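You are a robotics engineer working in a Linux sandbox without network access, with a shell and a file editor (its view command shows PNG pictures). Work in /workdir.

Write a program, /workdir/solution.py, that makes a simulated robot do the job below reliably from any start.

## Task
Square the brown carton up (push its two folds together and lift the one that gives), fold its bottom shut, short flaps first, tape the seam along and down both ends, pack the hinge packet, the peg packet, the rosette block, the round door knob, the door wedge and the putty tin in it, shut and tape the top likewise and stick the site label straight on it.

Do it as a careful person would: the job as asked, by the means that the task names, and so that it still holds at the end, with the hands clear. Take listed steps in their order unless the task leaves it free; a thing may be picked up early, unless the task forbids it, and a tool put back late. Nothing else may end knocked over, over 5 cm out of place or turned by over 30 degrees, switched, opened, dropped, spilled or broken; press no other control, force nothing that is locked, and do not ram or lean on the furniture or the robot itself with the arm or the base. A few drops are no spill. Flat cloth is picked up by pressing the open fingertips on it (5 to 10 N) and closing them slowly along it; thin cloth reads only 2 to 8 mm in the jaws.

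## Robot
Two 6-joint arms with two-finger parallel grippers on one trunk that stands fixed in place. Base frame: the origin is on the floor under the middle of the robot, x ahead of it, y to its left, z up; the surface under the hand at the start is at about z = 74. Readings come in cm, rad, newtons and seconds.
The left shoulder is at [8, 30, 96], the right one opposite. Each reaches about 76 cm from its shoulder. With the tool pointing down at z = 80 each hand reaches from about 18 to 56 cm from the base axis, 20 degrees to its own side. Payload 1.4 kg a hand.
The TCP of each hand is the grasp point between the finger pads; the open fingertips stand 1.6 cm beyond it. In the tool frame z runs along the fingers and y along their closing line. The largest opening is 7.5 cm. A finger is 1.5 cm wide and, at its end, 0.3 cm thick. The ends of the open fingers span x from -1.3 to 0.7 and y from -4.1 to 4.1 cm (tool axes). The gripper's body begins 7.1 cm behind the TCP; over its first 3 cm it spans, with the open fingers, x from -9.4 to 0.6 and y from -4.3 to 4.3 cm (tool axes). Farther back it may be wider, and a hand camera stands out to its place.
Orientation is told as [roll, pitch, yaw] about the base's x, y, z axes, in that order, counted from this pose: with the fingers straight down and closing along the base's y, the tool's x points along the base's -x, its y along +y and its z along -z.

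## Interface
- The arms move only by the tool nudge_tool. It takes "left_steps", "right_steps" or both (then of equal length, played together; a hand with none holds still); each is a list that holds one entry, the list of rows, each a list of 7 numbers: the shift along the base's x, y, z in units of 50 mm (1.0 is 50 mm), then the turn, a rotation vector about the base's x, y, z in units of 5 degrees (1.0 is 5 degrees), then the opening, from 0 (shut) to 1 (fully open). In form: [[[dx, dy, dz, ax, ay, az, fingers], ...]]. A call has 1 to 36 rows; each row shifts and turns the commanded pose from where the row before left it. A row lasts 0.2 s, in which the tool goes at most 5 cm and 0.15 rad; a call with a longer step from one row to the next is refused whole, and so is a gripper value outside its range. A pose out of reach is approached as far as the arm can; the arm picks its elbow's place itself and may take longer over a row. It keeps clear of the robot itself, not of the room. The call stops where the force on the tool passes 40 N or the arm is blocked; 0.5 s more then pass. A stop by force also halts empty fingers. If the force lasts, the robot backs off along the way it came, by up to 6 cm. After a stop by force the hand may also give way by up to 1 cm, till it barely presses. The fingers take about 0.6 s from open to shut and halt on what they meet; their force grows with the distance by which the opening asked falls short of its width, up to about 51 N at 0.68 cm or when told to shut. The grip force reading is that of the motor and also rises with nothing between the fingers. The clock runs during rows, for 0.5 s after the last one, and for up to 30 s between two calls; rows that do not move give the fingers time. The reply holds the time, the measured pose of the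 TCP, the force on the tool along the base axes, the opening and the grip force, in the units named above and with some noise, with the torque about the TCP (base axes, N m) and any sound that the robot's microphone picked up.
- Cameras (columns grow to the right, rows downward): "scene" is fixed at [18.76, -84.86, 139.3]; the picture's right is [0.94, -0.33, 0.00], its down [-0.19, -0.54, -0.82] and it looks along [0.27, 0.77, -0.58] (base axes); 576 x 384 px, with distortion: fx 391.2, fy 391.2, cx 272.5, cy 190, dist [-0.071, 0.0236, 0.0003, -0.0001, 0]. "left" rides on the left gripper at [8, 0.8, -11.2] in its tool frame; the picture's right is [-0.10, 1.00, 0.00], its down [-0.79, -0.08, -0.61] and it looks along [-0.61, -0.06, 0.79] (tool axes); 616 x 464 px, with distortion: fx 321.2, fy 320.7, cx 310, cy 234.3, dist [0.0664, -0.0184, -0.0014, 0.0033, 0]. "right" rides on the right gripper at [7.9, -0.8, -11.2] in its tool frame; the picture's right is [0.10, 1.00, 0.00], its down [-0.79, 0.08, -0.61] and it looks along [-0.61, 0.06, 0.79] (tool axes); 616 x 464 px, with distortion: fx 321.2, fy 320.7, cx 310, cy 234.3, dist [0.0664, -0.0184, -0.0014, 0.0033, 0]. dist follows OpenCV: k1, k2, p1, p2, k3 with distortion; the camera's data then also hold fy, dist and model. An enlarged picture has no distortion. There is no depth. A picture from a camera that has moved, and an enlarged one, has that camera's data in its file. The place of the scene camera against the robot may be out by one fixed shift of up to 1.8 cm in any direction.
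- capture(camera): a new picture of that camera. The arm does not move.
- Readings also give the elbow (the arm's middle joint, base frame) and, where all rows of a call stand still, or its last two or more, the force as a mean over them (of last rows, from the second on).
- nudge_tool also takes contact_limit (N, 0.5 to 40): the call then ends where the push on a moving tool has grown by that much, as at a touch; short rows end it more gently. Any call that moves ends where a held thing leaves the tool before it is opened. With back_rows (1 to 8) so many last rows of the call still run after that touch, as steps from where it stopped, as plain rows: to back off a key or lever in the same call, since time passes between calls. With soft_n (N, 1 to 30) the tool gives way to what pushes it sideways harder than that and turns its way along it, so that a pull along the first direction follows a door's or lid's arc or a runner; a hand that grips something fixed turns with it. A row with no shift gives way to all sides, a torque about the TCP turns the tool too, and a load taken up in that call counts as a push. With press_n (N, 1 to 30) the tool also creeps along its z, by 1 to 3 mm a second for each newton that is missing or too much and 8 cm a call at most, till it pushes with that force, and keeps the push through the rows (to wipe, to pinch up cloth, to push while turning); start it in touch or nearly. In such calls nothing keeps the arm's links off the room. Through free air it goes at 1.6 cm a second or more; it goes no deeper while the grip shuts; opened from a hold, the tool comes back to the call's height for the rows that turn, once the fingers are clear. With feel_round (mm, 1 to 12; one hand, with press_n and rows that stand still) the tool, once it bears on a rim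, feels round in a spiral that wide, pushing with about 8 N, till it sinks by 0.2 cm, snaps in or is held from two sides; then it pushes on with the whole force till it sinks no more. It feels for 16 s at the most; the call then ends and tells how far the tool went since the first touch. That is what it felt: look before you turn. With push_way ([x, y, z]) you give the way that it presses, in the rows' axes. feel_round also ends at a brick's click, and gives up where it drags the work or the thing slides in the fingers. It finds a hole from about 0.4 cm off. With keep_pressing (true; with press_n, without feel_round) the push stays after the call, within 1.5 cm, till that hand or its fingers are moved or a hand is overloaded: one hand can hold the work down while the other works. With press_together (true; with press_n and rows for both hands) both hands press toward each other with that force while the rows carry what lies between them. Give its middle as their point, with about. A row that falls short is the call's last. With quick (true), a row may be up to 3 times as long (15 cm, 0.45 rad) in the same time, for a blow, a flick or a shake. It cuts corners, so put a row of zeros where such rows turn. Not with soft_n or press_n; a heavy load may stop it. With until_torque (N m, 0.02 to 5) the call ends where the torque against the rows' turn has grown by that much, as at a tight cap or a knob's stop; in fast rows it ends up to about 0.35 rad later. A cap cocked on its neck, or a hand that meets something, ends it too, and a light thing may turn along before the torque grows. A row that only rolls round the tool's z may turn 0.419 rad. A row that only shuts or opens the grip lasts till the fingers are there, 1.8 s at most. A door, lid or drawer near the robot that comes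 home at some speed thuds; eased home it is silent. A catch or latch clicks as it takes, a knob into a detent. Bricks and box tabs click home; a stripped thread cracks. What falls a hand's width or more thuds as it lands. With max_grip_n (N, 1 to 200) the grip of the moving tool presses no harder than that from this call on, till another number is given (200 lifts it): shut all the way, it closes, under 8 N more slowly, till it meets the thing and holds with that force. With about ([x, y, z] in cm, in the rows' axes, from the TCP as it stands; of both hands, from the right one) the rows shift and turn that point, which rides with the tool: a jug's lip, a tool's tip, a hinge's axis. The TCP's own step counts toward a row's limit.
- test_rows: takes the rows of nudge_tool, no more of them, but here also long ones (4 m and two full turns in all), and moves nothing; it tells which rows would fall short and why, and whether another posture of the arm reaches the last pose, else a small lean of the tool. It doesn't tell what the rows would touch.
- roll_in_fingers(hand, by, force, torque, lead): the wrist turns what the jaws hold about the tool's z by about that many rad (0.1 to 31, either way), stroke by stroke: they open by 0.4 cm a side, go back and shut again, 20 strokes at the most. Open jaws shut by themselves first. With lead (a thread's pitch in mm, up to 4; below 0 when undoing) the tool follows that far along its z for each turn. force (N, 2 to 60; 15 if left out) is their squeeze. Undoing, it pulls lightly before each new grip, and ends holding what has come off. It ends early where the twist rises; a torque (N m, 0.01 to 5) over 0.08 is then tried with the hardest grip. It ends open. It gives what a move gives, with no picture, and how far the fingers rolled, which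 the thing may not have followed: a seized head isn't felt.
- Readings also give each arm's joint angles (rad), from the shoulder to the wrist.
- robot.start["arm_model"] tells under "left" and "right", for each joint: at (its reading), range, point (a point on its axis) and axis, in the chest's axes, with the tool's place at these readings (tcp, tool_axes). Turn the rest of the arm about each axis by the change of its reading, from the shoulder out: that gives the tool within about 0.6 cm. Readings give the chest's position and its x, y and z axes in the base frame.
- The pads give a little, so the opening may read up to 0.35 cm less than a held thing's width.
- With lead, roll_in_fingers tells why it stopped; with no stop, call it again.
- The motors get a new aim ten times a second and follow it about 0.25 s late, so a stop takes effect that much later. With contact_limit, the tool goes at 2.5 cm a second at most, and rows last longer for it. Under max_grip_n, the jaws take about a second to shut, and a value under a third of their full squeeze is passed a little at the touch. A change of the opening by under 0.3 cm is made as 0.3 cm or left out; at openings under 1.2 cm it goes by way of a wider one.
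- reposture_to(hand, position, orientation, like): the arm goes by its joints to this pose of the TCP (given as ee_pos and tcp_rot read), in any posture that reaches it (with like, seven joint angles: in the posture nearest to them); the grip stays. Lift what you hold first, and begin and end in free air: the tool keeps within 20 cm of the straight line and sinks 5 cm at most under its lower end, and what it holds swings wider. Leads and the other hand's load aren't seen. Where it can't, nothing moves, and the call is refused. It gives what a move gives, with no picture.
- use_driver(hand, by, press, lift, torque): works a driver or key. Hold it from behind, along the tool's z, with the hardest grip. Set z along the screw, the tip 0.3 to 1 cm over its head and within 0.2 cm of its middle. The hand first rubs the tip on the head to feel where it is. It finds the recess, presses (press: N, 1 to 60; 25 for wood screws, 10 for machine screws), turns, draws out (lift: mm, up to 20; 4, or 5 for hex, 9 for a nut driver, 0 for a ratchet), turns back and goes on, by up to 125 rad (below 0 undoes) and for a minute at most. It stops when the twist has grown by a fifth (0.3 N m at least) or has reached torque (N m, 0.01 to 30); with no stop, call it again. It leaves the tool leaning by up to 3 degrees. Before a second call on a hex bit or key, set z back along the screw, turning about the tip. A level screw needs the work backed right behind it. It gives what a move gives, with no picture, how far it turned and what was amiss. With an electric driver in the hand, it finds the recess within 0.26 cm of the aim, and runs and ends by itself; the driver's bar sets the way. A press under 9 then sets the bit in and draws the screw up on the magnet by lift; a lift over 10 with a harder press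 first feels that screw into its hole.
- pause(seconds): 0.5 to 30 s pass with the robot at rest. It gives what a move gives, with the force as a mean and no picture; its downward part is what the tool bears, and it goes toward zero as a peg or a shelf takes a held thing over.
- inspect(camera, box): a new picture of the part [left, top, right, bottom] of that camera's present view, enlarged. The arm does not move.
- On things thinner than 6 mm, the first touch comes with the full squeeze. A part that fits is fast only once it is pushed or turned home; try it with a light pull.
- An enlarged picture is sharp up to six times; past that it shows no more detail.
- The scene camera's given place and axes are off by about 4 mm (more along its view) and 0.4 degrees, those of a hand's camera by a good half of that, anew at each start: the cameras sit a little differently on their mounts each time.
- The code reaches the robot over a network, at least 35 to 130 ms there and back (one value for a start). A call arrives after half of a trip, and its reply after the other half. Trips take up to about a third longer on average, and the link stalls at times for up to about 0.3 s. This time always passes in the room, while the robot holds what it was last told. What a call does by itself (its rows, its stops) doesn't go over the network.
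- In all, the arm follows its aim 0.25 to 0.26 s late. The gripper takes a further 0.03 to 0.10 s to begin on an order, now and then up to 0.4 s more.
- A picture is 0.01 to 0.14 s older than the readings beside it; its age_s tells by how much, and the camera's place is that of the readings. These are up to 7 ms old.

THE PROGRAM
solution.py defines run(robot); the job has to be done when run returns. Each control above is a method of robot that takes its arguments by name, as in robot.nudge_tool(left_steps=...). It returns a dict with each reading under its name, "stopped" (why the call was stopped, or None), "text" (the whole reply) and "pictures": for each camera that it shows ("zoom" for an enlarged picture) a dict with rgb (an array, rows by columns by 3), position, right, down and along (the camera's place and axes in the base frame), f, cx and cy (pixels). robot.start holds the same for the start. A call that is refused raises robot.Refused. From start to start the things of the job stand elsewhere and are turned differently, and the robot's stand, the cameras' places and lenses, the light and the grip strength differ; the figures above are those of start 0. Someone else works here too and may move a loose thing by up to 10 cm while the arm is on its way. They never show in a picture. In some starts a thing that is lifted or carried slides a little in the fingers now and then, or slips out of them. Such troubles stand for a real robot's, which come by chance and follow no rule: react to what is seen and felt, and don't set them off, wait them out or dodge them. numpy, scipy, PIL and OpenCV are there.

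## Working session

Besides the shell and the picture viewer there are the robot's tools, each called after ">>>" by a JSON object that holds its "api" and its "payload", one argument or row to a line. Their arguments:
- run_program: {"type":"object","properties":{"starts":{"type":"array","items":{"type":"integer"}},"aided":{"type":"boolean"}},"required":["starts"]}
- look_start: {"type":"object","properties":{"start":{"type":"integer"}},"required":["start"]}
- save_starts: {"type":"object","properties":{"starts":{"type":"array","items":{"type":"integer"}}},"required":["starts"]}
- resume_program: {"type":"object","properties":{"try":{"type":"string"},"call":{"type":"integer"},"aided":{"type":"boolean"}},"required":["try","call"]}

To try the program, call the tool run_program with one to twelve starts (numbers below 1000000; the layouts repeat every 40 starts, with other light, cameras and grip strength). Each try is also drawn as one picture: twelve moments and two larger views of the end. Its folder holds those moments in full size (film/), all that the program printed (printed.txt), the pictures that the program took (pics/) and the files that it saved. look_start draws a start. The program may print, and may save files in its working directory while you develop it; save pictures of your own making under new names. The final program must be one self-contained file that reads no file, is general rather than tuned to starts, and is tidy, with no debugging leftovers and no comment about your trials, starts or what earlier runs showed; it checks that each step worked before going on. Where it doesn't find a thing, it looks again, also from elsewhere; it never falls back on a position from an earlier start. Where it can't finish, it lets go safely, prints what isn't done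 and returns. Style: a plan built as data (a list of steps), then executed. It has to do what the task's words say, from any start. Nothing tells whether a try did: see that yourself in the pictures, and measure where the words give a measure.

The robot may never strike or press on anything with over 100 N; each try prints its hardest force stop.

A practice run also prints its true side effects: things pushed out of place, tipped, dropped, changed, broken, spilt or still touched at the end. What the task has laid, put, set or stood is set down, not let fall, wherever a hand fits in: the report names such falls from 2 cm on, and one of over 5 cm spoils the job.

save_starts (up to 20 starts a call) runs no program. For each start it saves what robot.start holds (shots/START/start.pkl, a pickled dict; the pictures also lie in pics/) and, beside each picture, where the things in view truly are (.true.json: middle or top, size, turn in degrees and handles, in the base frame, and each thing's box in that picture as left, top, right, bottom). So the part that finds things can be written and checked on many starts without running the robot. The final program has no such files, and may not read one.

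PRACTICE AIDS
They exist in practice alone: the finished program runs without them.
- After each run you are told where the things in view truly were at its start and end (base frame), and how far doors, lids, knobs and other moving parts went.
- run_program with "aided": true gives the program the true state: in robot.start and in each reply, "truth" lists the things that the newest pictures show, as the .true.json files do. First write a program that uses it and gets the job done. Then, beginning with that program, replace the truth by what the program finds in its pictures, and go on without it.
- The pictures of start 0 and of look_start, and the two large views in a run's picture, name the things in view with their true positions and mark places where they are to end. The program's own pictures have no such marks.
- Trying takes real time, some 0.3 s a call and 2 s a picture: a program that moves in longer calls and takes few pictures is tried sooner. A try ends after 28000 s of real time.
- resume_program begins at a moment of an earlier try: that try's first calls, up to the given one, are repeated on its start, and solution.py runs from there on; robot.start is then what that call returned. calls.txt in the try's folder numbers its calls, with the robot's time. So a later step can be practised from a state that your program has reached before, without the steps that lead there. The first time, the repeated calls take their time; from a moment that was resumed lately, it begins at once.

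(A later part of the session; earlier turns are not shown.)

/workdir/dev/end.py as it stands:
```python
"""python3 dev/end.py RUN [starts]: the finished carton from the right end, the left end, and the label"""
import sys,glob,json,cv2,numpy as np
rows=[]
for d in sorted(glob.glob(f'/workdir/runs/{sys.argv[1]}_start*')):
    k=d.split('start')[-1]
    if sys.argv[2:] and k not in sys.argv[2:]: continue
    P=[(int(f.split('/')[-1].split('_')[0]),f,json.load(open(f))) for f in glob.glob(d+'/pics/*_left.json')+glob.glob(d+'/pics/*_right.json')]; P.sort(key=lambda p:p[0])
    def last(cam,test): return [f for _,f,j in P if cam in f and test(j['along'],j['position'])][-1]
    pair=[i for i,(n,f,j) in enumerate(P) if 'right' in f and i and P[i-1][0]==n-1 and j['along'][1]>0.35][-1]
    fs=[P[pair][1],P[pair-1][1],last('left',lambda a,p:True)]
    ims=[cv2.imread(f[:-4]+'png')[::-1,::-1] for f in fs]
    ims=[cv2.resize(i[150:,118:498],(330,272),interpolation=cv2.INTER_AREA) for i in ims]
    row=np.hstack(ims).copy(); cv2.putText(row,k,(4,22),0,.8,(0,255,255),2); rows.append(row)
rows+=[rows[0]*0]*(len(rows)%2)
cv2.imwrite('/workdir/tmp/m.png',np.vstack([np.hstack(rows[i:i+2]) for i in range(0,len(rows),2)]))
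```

>>> {"api": "run_program", "payload": {
  "starts": [471,511,402,405,409,412,416,419]
}}

```text
start 471: the program ran to its end; ended at 1598 s after 754 calls; force stops 0; side effects: none; picture: runs/140_start471/film.png
truly, at the start (base frame, cm): brown carton middle [30.8, 15.5, 74.2], turned -91.0 degrees; hinge packet middle [35.8, 32.6, 75.4], turned 4.0 degrees; brown carton inside top [26.3, 15.5, 82.8], turned -91.0 degrees; peg packet middle [48.5, 51.1, 75.7], turned 124.0 degrees; rosette block middle [54.6, 40.5, 75.2], turned -166.0 degrees; round door knob middle [24.7, 37.2, 75.9], turned -102.0 degrees; door wedge middle [53.0, 26.3, 75.5], turned 26.0 degrees; putty tin middle [33.7, 53.6, 75.7], turned -69.0 degrees; site label middle [39.2, -43.9, 81.5], turned -108.0 degrees; brown carton back wall middle [30.6, -1.5, 75.2], turned to 178.0 degrees (shut 90.0, open 0.0); brown carton back bottom flap middle [21.2, -1.4, 75.2], turned to 0.0 degrees (shut 90.0, open 0.0); brown carton left wall middle [30.8, 19.0, 74.9], turned to 2.0 degrees (shut 90.0, open 0.0); brown carton left bottom flap middle [21.8, 19.1, 74.9], turned to 0.0 degrees (shut 90.0, open 0.0); brown carton front bottom flap middle [21.4, 15.5, 74.2], turned to 0.0 degrees (shut 90.0, open 0.0); brown carton back top flap middle [40.0, -1.6, 75.2], turned to 0.0 degrees (shut 90.0, open 0.0); brown carton left top flap middle [39.8, 18.9, 74.9], turned to 0.0 degrees (shut 90.0, open 0.0)
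truly, at the end (base frame, cm): brown carton middle [49.2, -5.0, 79.2], turned -91.0 degrees; site label middle [36.4, -4.0, 84.5], turned 0.0 degrees; label feeder middle [41.7, -44.7, 77.7], turned -108.0 degrees; blue tape gun middle [40.5, -26.3, 76.9], turned -11.0 degrees; brown carton right wall middle [40.2, -17.1, 79.2], turned to 89.1 degrees (shut 90.0, open 0.0); brown carton right top flap middle [40.3, -12.8, 83.7], turned to 93.2 degrees (shut 90.0, open 0.0); brown carton back top flap middle [36.1, -5.0, 84.3], turned to 90.2 degrees (shut 90.0, open 0.0); brown carton left wall middle [40.7, 7.2, 79.2], turned to 89.1 degrees (shut 90.0, open 0.0); brown carton back wall middle [31.8, -4.9, 79.2], turned to 90.9 degrees (shut 90.0, open 0.0); brown carton left top flap middle [40.7, 2.9, 83.9], turned to 89.9 degrees (shut 90.0, open 0.0); brown carton front top flap middle [44.9, -4.9, 84.3], turned to 90.1 degrees (shut 90.0, open 0.0)
truly, parts that move: brown carton back wall turns from 90 (shut) to 0 (open) degrees: 178 at the start, 45 to 178 on the way, 90.9 at the end; brown carton back bottom flap turns from 90 (shut) to 0 (open) degrees: 0 at the start, -1.3 to 90.6 on the way, 90 at the end; brown carton left wall turns from 90 (shut) to 0 (open) degrees: 2 at the start, 2 to 131.1 on the way, 89.1 at the end; brown carton left bottom flap turns from 90 (shut) to 0 (open) degrees: 0 at the start, -0.1 to 163.3 on the way, 89.7 at the end; brown carton front bottom flap turns from 90 (shut) to 0 (open) degrees: 0 at the start, -0.1 to 90.7 on the way, 90 at the end; brown carton back top flap turns from 90 (shut) to 0 (open) degrees: 0 at the start, -0.9 to 90.4 on the way, 90.2 at the end; brown carton left top flap turns from 90 (shut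) to 0 (open) degrees: 0 at the start, 0 to 140.7 on the way, 89.9 at the end; brown carton front top flap turns from 90 (shut) to 0 (open) degrees: 0 at the start, -0.9 to 90.4 on the way, 90.1 at the end
The carton is packed, taped and labelled.

start 511: the program ran to its end; ended at 1781 s after 822 calls; force stops 0; side effects: none; picture: runs/140_start511/film.png
truly, at the start (base frame, cm): brown carton middle [30.8, 15.5, 74.2], turned -91.0 degrees; hinge packet middle [35.8, 32.6, 75.4], turned 4.0 degrees; brown carton inside top [26.3, 15.5, 82.8], turned -91.0 degrees; peg packet middle [48.5, 51.1, 75.7], turned 124.0 degrees; rosette block middle [54.6, 40.5, 75.2], turned -166.0 degrees; round door knob middle [24.7, 37.2, 75.9], turned -102.0 degrees; door wedge middle [53.0, 26.3, 75.5], turned 26.0 degrees; putty tin middle [33.7, 53.6, 75.7], turned -69.0 degrees; site label middle [39.2, -43.9, 81.5], turned -108.0 degrees; brown carton back wall middle [30.6, -1.5, 75.2], turned to 178.0 degrees (shut 90.0, open 0.0); brown carton back bottom flap middle [21.2, -1.4, 75.2], turned to 0.0 degrees (shut 90.0, open 0.0); brown carton back top flap middle [40.0, -1.6, 75.2], turned to 0.0 degrees (shut 90.0, open 0.0); brown carton front bottom flap middle [21.4, 15.5, 74.2], turned to 0.0 degrees (shut 90.0, open 0.0); brown carton left wall middle [30.8, 19.0, 74.9], turned to 2.0 degrees (shut 90.0, open 0.0); brown carton left bottom flap middle [21.8, 19.1, 74.9], turned to 0.0 degrees (shut 90.0, open 0.0); brown carton front top flap middle [40.2, 15.4, 74.2], turned to 0.0 degrees (shut 90.0, open 0.0)
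truly, at the end (base frame, cm): brown carton middle [49.9, -4.4, 79.2], turned -90.0 degrees; site label middle [37.1, -4.9, 84.5], turned 0.0 degrees; label feeder middle [41.7, -44.7, 77.7], turned -108.0 degrees; blue tape gun middle [41.3, -26.2, 76.9], turned -9.0 degrees; brown carton right wall middle [41.3, -16.8, 79.2], turned to 88.6 degrees (shut 90.0, open 0.0); brown carton right top flap middle [41.2, -12.5, 83.7], turned to 93.0 degrees (shut 90.0, open 0.0); brown carton back top flap middle [36.9, -4.8, 84.3], turned to 90.2 degrees (shut 90.0, open 0.0); brown carton left wall middle [41.2, 7.6, 79.2], turned to 88.6 degrees (shut 90.0, open 0.0); brown carton back wall middle [32.6, -4.8, 79.2], turned to 91.4 degrees (shut 90.0, open 0.0); brown carton left top flap middle [41.3, 3.3, 83.9], turned to 90.0 degrees (shut 90.0, open 0.0); brown carton front top flap middle [45.6, -4.4, 84.3], turned to 90.1 degrees (shut 90.0, open 0.0)
truly, parts that move: brown carton back wall turns from 90 (shut) to 0 (open) degrees: 178 at the start, 45 to 178 on the way, 91.4 at the end; brown carton back bottom flap turns from 90 (shut) to 0 (open) degrees: 0 at the start, -1.8 to 90.4 on the way, 90 at the end; brown carton back top flap turns from 90 (shut) to 0 (open) degrees: 0 at the start, -0.8 to 90.4 on the way, 90.2 at the end; brown carton front bottom flap turns from 90 (shut) to 0 (open) degrees: 0 at the start, -0.1 to 90.5 on the way, 90 at the end; brown carton left wall turns from 90 (shut) to 0 (open) degrees: 2 at the start, 2 to 131.6 on the way, 88.6 at the end; brown carton left bottom flap turns from 90 (shut) to 0 (open) degrees: 0 at the start, 0 to 163.3 on the way, 89.7 at the end; brown carton front top flap turns from 90 (shut)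 to 0 (open) degrees: 0 at the start, -0.8 to 90.3 on the way, 90.1 at the end; brown carton left top flap turns from 90 (shut) to 0 (open) degrees: 0 at the start, 0 to 140.7 on the way, 90 at the end
Trying again to fold the bottom shut and tape its seam: the gun has slipped from the fingers.
The carton is packed, taped and labelled.

start 402: the program ran to its end; ended at 1628 s after 768 calls; force stops 0; side effects: none; picture: runs/140_start402/film.png
truly, at the start (base frame, cm): brown carton middle [53.5, 19.0, 74.2], turned -90.0 degrees; hinge packet middle [52.1, 36.5, 75.4], turned 106.0 degrees; brown carton inside top [49.0, 19.0, 82.8], turned -90.0 degrees; peg packet middle [42.1, 55.2, 75.7], turned -74.0 degrees; rosette block middle [42.2, 45.8, 75.2], turned -142.0 degrees; round door knob middle [61.7, 38.0, 75.9], turned 159.0 degrees; door wedge middle [55.3, 54.9, 75.5], turned -142.0 degrees; putty tin middle [71.7, 48.9, 75.7], turned 26.0 degrees; site label middle [52.0, -35.0, 81.5], turned -90.0 degrees; brown carton back bottom flap middle [44.1, 2.0, 75.2], turned to 0.0 degrees (shut 90.0, open 0.0); brown carton right bottom flap middle [44.5, -1.5, 74.5], turned to -0.0 degrees (shut 90.0, open 0.0); brown carton left bottom flap middle [44.5, 22.5, 74.9], turned to 0.0 degrees (shut 90.0, open 0.0); brown carton front bottom flap middle [44.1, 19.0, 74.2], turned to 0.0 degrees (shut 90.0, open 0.0); brown carton left wall middle [53.5, 22.5, 74.9], turned to 2.0 degrees (shut 90.0, open 0.0); brown carton back wall middle [53.5, 2.0, 75.2], turned to 178.0 degrees (shut 90.0, open 0.0); brown carton left top flap middle [62.5, 22.5, 74.9], turned to 0.0 degrees (shut 90.0, open 0.0)
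truly, at the end (base frame, cm): brown carton middle [54.9, 2.1, 79.2], turned -91.0 degrees; site label middle [42.3, 1.6, 84.5], turned 0.0 degrees; label feeder middle [54.6, -35.0, 77.7], turned -90.0 degrees; brown carton right wall middle [45.9, -10.0, 79.2], turned to 88.7 degrees (shut 90.0, open 0.0); brown carton back top flap middle [41.9, 2.1, 84.3], turned to 90.2 degrees (shut 90.0, open 0.0); brown carton right top flap middle [46.0, -5.7, 83.8], turned to 92.0 degrees (shut 90.0, open 0.0); brown carton back wall middle [37.6, 2.2, 79.2], turned to 91.3 degrees (shut 90.0, open 0.0)
truly, parts that move: brown carton back bottom flap turns from 90 (shut) to 0 (open) degrees: 0 at the start, -5.1 to 90.5 on the way, 90 at the end; brown carton right bottom flap turns from 90 (shut) to 0 (open) degrees: -0 at the start, -1.4 to 165.2 on the way, 89.7 at the end; brown carton left bottom flap turns from 90 (shut) to 0 (open) degrees: 0 at the start, -0.8 to 162.4 on the way, 89.7 at the end; brown carton front bottom flap turns from 90 (shut) to 0 (open) degrees: 0 at the start, -1 to 90.4 on the way, 90 at the end; brown carton left wall turns from 90 (shut) to 0 (open) degrees: 2 at the start, 2 to 131.8 on the way, 88.7 at the end; brown carton back wall turns from 90 (shut) to 0 (open) degrees: 178 at the start, 45 to 178 on the way, 91.3 at the end; brown carton left top flap turns from 90 (shut) to 0 (open) degrees: 0 at the start, 0 to 140.7 on the way, 89.9 at the end; brown carton front top flap turns from 90 (shut) to 0 (open) degrees: 0 at the start, -0.8 to 90.3 on the way, 90 at the end
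The carton is packed, taped and labelled.

start 405: the program ran to its end; ended at 1587 s after 768 calls; force stops 0; side effects: none; picture: runs/140_start405/film.png
truly, at the start (base frame, cm): brown carton middle [46.5, 27.8, 74.2], turned -86.0 degrees; hinge packet middle [51.2, 57.0, 75.4], turned 30.0 degrees; brown carton inside top [42.1, 27.4, 82.8], turned -86.0 degrees; peg packet middle [31.3, 47.6, 75.7], turned -11.0 degrees; rosette block middle [37.3, 61.1, 75.2], turned -152.0 degrees; round door knob middle [40.0, 46.9, 75.9], turned -90.0 degrees; door wedge middle [51.2, 46.8, 75.5], turned 162.0 degrees; putty tin middle [67.3, 41.1, 75.7], turned 4.0 degrees; site label middle [41.3, -31.4, 81.5], turned -93.0 degrees; brown carton back bottom flap middle [38.4, 10.1, 75.2], turned to 0.0 degrees (shut 90.0, open 0.0); brown carton back wall middle [47.7, 10.8, 75.2], turned to 178.0 degrees (shut 90.0, open 0.0); blue tape gun middle [46.8, -11.6, 76.9], turned -4.0 degrees; brown carton front bottom flap middle [37.2, 27.1, 74.2], turned to 0.0 degrees (shut 90.0, open 0.0); brown carton left bottom flap middle [37.3, 30.6, 74.9], turned to 0.0 degrees (shut 90.0, open 0.0); brown carton back top flap middle [57.1, 11.5, 75.2], turned to 0.0 degrees (shut 90.0, open 0.0); brown carton left wall middle [46.3, 31.3, 74.9], turned to 2.0 degrees (shut 90.0, open 0.0)
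truly, at the end (base frame, cm): brown carton middle [49.7, 11.7, 79.2], turned -89.0 degrees; site label middle [36.8, 10.7, 84.5], turned 3.0 degrees; label feeder middle [43.9, -31.5, 77.7], turned -93.0 degrees; brown carton left wall middle [40.8, 23.7, 79.2], turned to 89.8 degrees (shut 90.0, open 0.0); brown carton left top flap middle [40.9, 19.4, 83.9], turned to 90.0 degrees (shut 90.0, open 0.0); brown carton back top flap middle [36.6, 11.4, 84.3], turned to 90.3 degrees (shut 90.0, open 0.0); brown carton back wall middle [32.3, 11.3, 79.2], turned to 90.2 degrees (shut 90.0, open 0.0); brown carton front top flap middle [45.4, 11.6, 84.3], turned to 90.2 degrees (shut 90.0, open 0.0); blue tape gun middle [47.1, -10.5, 76.9], turned -5.0 degrees
truly, parts that move: brown carton back bottom flap turns from 90 (shut) to 0 (open) degrees: 0 at the start, -3.4 to 90.7 on the way, 90 at the end; brown carton back wall turns from 90 (shut) to 0 (open) degrees: 178 at the start, 45 to 178 on the way, 90.2 at the end; brown carton front bottom flap turns from 90 (shut) to 0 (open) degrees: 0 at the start, -0.6 to 90.7 on the way, 90 at the end; brown carton left bottom flap turns from 90 (shut) to 0 (open) degrees: 0 at the start, -0.9 to 161.4 on the way, 89.7 at the end; brown carton back top flap turns from 90 (shut) to 0 (open) degrees: 0 at the start, -0.9 to 90.5 on the way, 90.3 at the end; brown carton left wall turns from 90 (shut) to 0 (open) degrees: 2 at the start, 2 to 132.9 on the way, 89.8 at the end; brown carton left top flap turns from 90 (shut) to 0 (open) degrees: 0 at the start, 0 to 140.7 on the way, 90 at the end; brown carton front top flap turns from 90 (shut) to 0 (open) degrees: 0 at the start, -0.8 to 90.5 on the way, 90.2 at the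 end
The carton is packed, taped and labelled.

start 409: the program ran to its end; ended at 2499 s after 1218 calls; force stops 0; side effects: none; picture: runs/140_start409/film.png
truly, at the start (base frame, cm): brown carton middle [49.5, 22.0, 74.2], turned -88.0 degrees; hinge packet middle [40.8, 40.5, 75.4], turned -28.0 degrees; brown carton inside top [45.1, 21.8, 82.8], turned -88.0 degrees; peg packet middle [73.4, 47.2, 75.7], turned -77.0 degrees; rosette block middle [53.8, 51.0, 75.2], turned -68.0 degrees; round door knob middle [45.4, 58.0, 75.9], turned 170.0 degrees; door wedge middle [65.3, 38.6, 75.5], turned -10.0 degrees; putty tin middle [64.9, 55.9, 75.7], turned -59.0 degrees; site label middle [63.0, -31.9, 81.5], turned -97.0 degrees; brown carton back bottom flap middle [40.8, 4.7, 75.2], turned to 0.0 degrees (shut 90.0, open 0.0); brown carton right bottom flap middle [41.3, 1.2, 74.5], turned to -0.0 degrees (shut 90.0, open 0.0); brown carton left bottom flap middle [40.4, 25.2, 74.9], turned to 0.0 degrees (shut 90.0, open 0.0); brown carton back wall middle [50.2, 5.0, 75.2], turned to 178.0 degrees (shut 90.0, open 0.0); brown carton front bottom flap middle [40.2, 21.6, 74.2], turned to 0.0 degrees (shut 90.0, open 0.0); brown carton left wall middle [49.4, 25.5, 74.9], turned to 2.0 degrees (shut 90.0, open 0.0); brown carton back top flap middle [59.6, 5.4, 75.2], turned to 0.0 degrees (shut 90.0, open 0.0)
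truly, at the end (base frame, cm): brown carton middle [53.9, 8.7, 79.2], turned -88.0 degrees; site label middle [41.3, 7.8, 84.5], turned 3.0 degrees; brown carton back top flap middle [40.9, 7.8, 84.3], turned to 90.2 degrees (shut 90.0, open 0.0); brown carton back wall middle [36.6, 7.6, 79.2], turned to 91.3 degrees (shut 90.0, open 0.0); brown carton front top flap middle [49.6, 8.5, 84.3], turned to 90.1 degrees (shut 90.0, open 0.0); label feeder middle [65.6, -32.2, 77.7], turned -97.0 degrees; brown carton right wall middle [45.7, -4.0, 79.2], turned to 88.7 degrees (shut 90.0, open 0.0)
truly, parts that move: brown carton back bottom flap turns from 90 (shut) to 0 (open) degrees: 0 at the start, -4.6 to 90.5 on the way, 90 at the end; brown carton right bottom flap turns from 90 (shut) to 0 (open) degrees: -0 at the start, -1.4 to 165.5 on the way, 89.7 at the end; brown carton left bottom flap turns from 90 (shut) to 0 (open) degrees: 0 at the start, 0 to 163.2 on the way, 89.7 at the end; brown carton back wall turns from 90 (shut) to 0 (open) degrees: 178 at the start, 45 to 178 on the way, 91.3 at the end; brown carton front bottom flap turns from 90 (shut) to 0 (open) degrees: 0 at the start, -0.8 to 90.5 on the way, 90 at the end; brown carton left wall turns from 90 (shut) to 0 (open) degrees: 2 at the start, 2 to 130.1 on the way, 88.7 at the end; brown carton back top flap turns from 90 (shut) to 0 (open) degrees: 0 at the start, -1.3 to 90.4 on the way, 90.2 at the end; brown carton left top flap turns from 90 (shut) to 0 (open) degrees: 0 at the start, 0 to 140.7 on the way, 90 at the end
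Trying again to fold the bottom shut and tape its seam: a move was stopped.
Trying again to fold the bottom shut and tape its seam: the roller of the tape gun is not where it should be.
Trying again to fold the bottom shut and tape its seam: the roller of the tape gun is not where it should be.
The carton is packed, taped and labelled.

start 412: the program ran to its end; ended at 1683 s after 777 calls; force stops 0; side effects: none; picture: runs/140_start412/film.png
truly, at the start (base frame, cm): brown carton middle [38.2, 7.2, 74.2], turned -72.0 degrees; hinge packet middle [27.2, 28.0, 75.4], turned 22.0 degrees; brown carton inside top [33.9, 5.8, 82.8], turned -72.0 degrees; peg packet middle [39.1, 39.3, 75.7], turned 46.0 degrees; rosette block middle [37.9, 25.7, 75.2], turned -8.0 degrees; round door knob middle [55.3, 43.6, 75.9], turned 51.0 degrees; door wedge middle [54.2, 22.4, 75.5], turned -88.0 degrees; putty tin middle [49.0, 33.6, 75.7], turned -90.0 degrees; brown carton front bottom flap middle [29.2, 4.3, 74.2], turned to 0.0 degrees (shut 90.0, open 0.0); brown carton left bottom flap middle [28.5, 7.8, 74.9], turned to 0.0 degrees (shut 90.0, open 0.0); brown carton back bottom flap middle [34.5, -11.8, 75.2], turned to 0.0 degrees (shut 90.0, open 0.0); brown carton left wall middle [37.1, 10.6, 74.9], turned to 2.0 degrees (shut 90.0, open 0.0); brown carton back wall middle [43.4, -8.9, 75.2], turned to 178.0 degrees (shut 90.0, open 0.0); brown carton front top flap middle [47.1, 10.1, 74.2], turned to 0.0 degrees (shut 90.0, open 0.0); brown carton left top flap middle [45.6, 13.3, 74.9], turned to 0.0 degrees (shut 90.0, open 0.0); brown carton back top flap middle [52.3, -6.0, 75.2], turned to 0.0 degrees (shut 90.0, open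 0.0)
truly, at the end (base frame, cm): brown carton middle [51.7, -2.3, 79.2], turned -86.0 degrees; site label middle [38.2, -3.0, 84.5], turned 8.0 degrees; label feeder middle [51.0, -47.5, 77.7], turned -94.0 degrees; brown carton right wall middle [43.9, -15.3, 79.2], turned to 88.7 degrees (shut 90.0, open 0.0); blue tape gun middle [50.5, -29.6, 76.9], turned 4.0 degrees; brown carton right top flap middle [43.5, -11.0, 83.6], turned to 93.6 degrees (shut 90.0, open 0.0); brown carton back top flap middle [38.7, -3.6, 84.3], turned to 90.2 degrees (shut 90.0, open 0.0); brown carton back wall middle [34.4, -3.9, 79.2], turned to 91.3 degrees (shut 90.0, open 0.0); brown carton left wall middle [42.2, 9.0, 79.2], turned to 88.7 degrees (shut 90.0, open 0.0); brown carton front top flap middle [47.4, -2.6, 84.3], turned to 90.1 degrees (shut 90.0, open 0.0)
truly, parts that move: brown carton front bottom flap turns from 90 (shut) to 0 (open) degrees: 0 at the start, -0.1 to 90.5 on the way, 90 at the end; brown carton left bottom flap turns from 90 (shut) to 0 (open) degrees: 0 at the start, 0 to 164 on the way, 89.7 at the end; brown carton back bottom flap turns from 90 (shut) to 0 (open) degrees: 0 at the start, -1.8 to 90.5 on the way, 90 at the end; brown carton left wall turns from 90 (shut) to 0 (open) degrees: 2 at the start, 2 to 130.4 on the way, 88.7 at the end; brown carton back wall turns from 90 (shut) to 0 (open) degrees: 178 at the start, 45 to 178 on the way, 91.3 at the end; brown carton front top flap turns from 90 (shut) to 0 (open) degrees: 0 at the start, -1.5 to 90.4 on the way, 90.1 at the end; brown carton left top flap turns from 90 (shut) to 0 (open) degrees: 0 at the start, -1.4 to 140.7 on the way, 89.9 at the end; brown carton back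 top flap turns from 90 (shut) to 0 (open) degrees: 0 at the start, -1.3 to 90.4 on the way, 90.2 at the end
Trying again to pack thing 2 of 6: the rosette block is not rightly in the fingers.
The carton is packed, taped and labelled.

start 416: the program ran to its end; ended at 1612 s after 740 calls; force stops 0; side effects: none; picture: runs/140_start416/film.png
truly, at the start (base frame, cm): brown carton middle [42.0, 12.6, 74.2], turned -69.0 degrees; hinge packet middle [36.8, 31.2, 75.4], turned -5.0 degrees; brown carton inside top [37.8, 11.0, 82.8], turned -69.0 degrees; peg packet middle [55.0, 46.1, 75.7], turned -97.0 degrees; rosette block middle [43.0, 53.3, 75.2], turned -36.0 degrees; round door knob middle [56.9, 37.3, 75.9], turned 79.0 degrees; door wedge middle [43.3, 39.8, 75.5], turned -9.0 degrees; putty tin middle [68.4, 38.2, 75.7], turned -40.0 degrees; site label middle [46.0, -42.2, 81.5], turned -103.0 degrees; brown carton back bottom flap middle [39.4, -6.6, 75.2], turned to 0.0 degrees (shut 90.0, open 0.0); brown carton front bottom flap middle [33.2, 9.2, 74.2], turned to 0.0 degrees (shut 90.0, open 0.0); brown carton left bottom flap middle [32.3, 12.6, 74.9], turned to 0.0 degrees (shut 90.0, open 0.0); brown carton back wall middle [48.1, -3.3, 75.2], turned to 178.0 degrees (shut 90.0, open 0.0); brown carton left wall middle [40.7, 15.9, 74.9], turned to 2.0 degrees (shut 90.0, open 0.0); brown carton back top flap middle [56.9, 0.1, 75.2], turned to 0.0 degrees (shut 90.0, open 0.0); brown carton front top flap middle [50.7, 16.0, 74.2], turned to 0.0 degrees (shut 90.0, open 0.0)
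truly, at the end (base frame, cm): brown carton middle [50.5, -2.8, 79.2], turned -91.0 degrees; site label middle [37.6, -2.7, 84.5], turned 0.0 degrees; label feeder middle [48.5, -42.8, 77.7], turned -103.0 degrees; brown carton right wall middle [41.6, -15.0, 79.2], turned to 89.1 degrees (shut 90.0, open 0.0); brown carton right top flap middle [41.6, -10.7, 83.7], turned to 93.1 degrees (shut 90.0, open 0.0); blue tape gun middle [50.9, -24.9, 76.9], turned -5.0 degrees; brown carton left wall middle [42.0, 9.4, 79.2], turned to 89.1 degrees (shut 90.0, open 0.0); brown carton back top flap middle [37.4, -2.9, 84.3], turned to 90.2 degrees (shut 90.0, open 0.0); brown carton back wall middle [33.1, -2.8, 79.2], turned to 90.9 degrees (shut 90.0, open 0.0)
truly, parts that move: brown carton back bottom flap turns from 90 (shut) to 0 (open) degrees: 0 at the start, -2.5 to 90.6 on the way, 90 at the end; brown carton front bottom flap turns from 90 (shut) to 0 (open) degrees: 0 at the start, -0.1 to 90.7 on the way, 90 at the end; brown carton left bottom flap turns from 90 (shut) to 0 (open) degrees: 0 at the start, -0.4 to 162.8 on the way, 89.7 at the end; brown carton back wall turns from 90 (shut) to 0 (open) degrees: 178 at the start, 45 to 178 on the way, 90.9 at the end; brown carton left wall turns from 90 (shut) to 0 (open) degrees: 2 at the start, 2 to 132.2 on the way, 89.1 at the end; brown carton back top flap turns from 90 (shut) to 0 (open) degrees: 0 at the start, -1.1 to 90.3 on the way, 90.2 at the end; brown carton front top flap turns from 90 (shut) to 0 (open) degrees: 0 at the start, -0.8 to 90.3 on the way, 90.1 at the end; brown carton left top flap turns from 90 (shut) to 0 (open) degrees: 0 at the start, 0 to 140.7 on the way, 89.9 at the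 end
The carton is packed, taped and labelled.

start 419: the program ran to its end; ended at 1581 s after 733 calls; force stops 0; side effects: none; picture: runs/140_start419/film.png
truly, at the start (base frame, cm): brown carton middle [41.4, 22.9, 74.2], turned -74.0 degrees; hinge packet middle [36.8, 40.8, 75.4], turned -164.0 degrees; brown carton inside top [37.1, 21.7, 82.8], turned -74.0 degrees; peg packet middle [38.4, 51.5, 75.7], turned 54.0 degrees; rosette block middle [51.0, 45.3, 75.2], turned -136.0 degrees; round door knob middle [60.5, 46.0, 75.9], turned 173.0 degrees; door wedge middle [72.9, 43.6, 75.5], turned 34.0 degrees; putty tin middle [48.1, 59.6, 75.7], turned 142.0 degrees; brown carton back bottom flap middle [36.9, 4.0, 75.2], turned to 0.0 degrees (shut 90.0, open 0.0); brown carton front bottom flap middle [32.3, 20.4, 74.2], turned to 0.0 degrees (shut 90.0, open 0.0); brown carton back wall middle [45.9, 6.5, 75.2], turned to 178.0 degrees (shut 90.0, open 0.0); brown carton left bottom flap middle [31.8, 23.9, 74.9], turned to 0.0 degrees (shut 90.0, open 0.0); brown carton left wall middle [40.4, 26.3, 74.9], turned to 2.0 degrees (shut 90.0, open 0.0); blue tape gun middle [44.1, -18.5, 76.9], turned 7.0 degrees; brown carton back top flap middle [55.0, 9.1, 75.2], turned to 0.0 degrees (shut 90.0, open 0.0); brown carton front top flap middle [50.4, 25.4, 74.2], turned to 0.0 degrees (shut 90.0, open 0.0)
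truly, at the end (base frame, cm): brown carton middle [50.9, 4.6, 79.2], turned -89.0 degrees; site label middle [37.6, 4.5, 84.5], turned 3.0 degrees; label feeder middle [40.6, -38.0, 77.7], turned -76.0 degrees; brown carton left wall middle [41.9, 16.4, 79.2], turned to 88.6 degrees (shut 90.0, open 0.0); brown carton left top flap middle [42.1, 12.0, 83.9], turned to 89.9 degrees (shut 90.0, open 0.0); blue tape gun middle [45.1, -18.5, 76.9], turned 8.0 degrees; brown carton right wall middle [42.5, -8.0, 79.2], turned to 88.6 degrees (shut 90.0, open 0.0); brown carton back top flap middle [37.8, 3.9, 84.3], turned to 90.2 degrees (shut 90.0, open 0.0); brown carton right top flap middle [42.3, -3.7, 83.7], turned to 93.2 degrees (shut 90.0, open 0.0); brown carton back wall middle [33.5, 3.8, 79.2], turned to 91.4 degrees (shut 90.0, open 0.0); brown carton front top flap middle [46.5, 4.5, 84.3], turned to 90.1 degrees (shut 90.0, open 0.0)
truly, parts that move: brown carton back bottom flap turns from 90 (shut) to 0 (open) degrees: 0 at the start, -1.4 to 90.5 on the way, 90 at the end; brown carton front bottom flap turns from 90 (shut) to 0 (open) degrees: 0 at the start, -0.8 to 90.4 on the way, 90 at the end; brown carton back wall turns from 90 (shut) to 0 (open) degrees: 178 at the start, 45 to 178 on the way, 91.4 at the end; brown carton left bottom flap turns from 90 (shut) to 0 (open) degrees: 0 at the start, -0.8 to 162.6 on the way, 89.7 at the end; brown carton left wall turns from 90 (shut) to 0 (open) degrees: 2 at the start, 2 to 131.9 on the way, 88.6 at the end; brown carton back top flap turns from 90 (shut) to 0 (open) degrees: 0 at the start, -0.8 to 90.4 on the way, 90.2 at the end; brown carton front top flap turns from 90 (shut) to 0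 (open) degrees: 0 at the start, -0.4 to 90.3 on the way, 90.1 at the end; brown carton left top flap turns from 90 (shut) to 0 (open) degrees: 0 at the start, 0 to 140.7 on the way, 89.9 at the end
The carton is packed, taped and labelled.
```

```bash
cd /workdir; python3 dev/end.py 140
```

```text
(no output)
```

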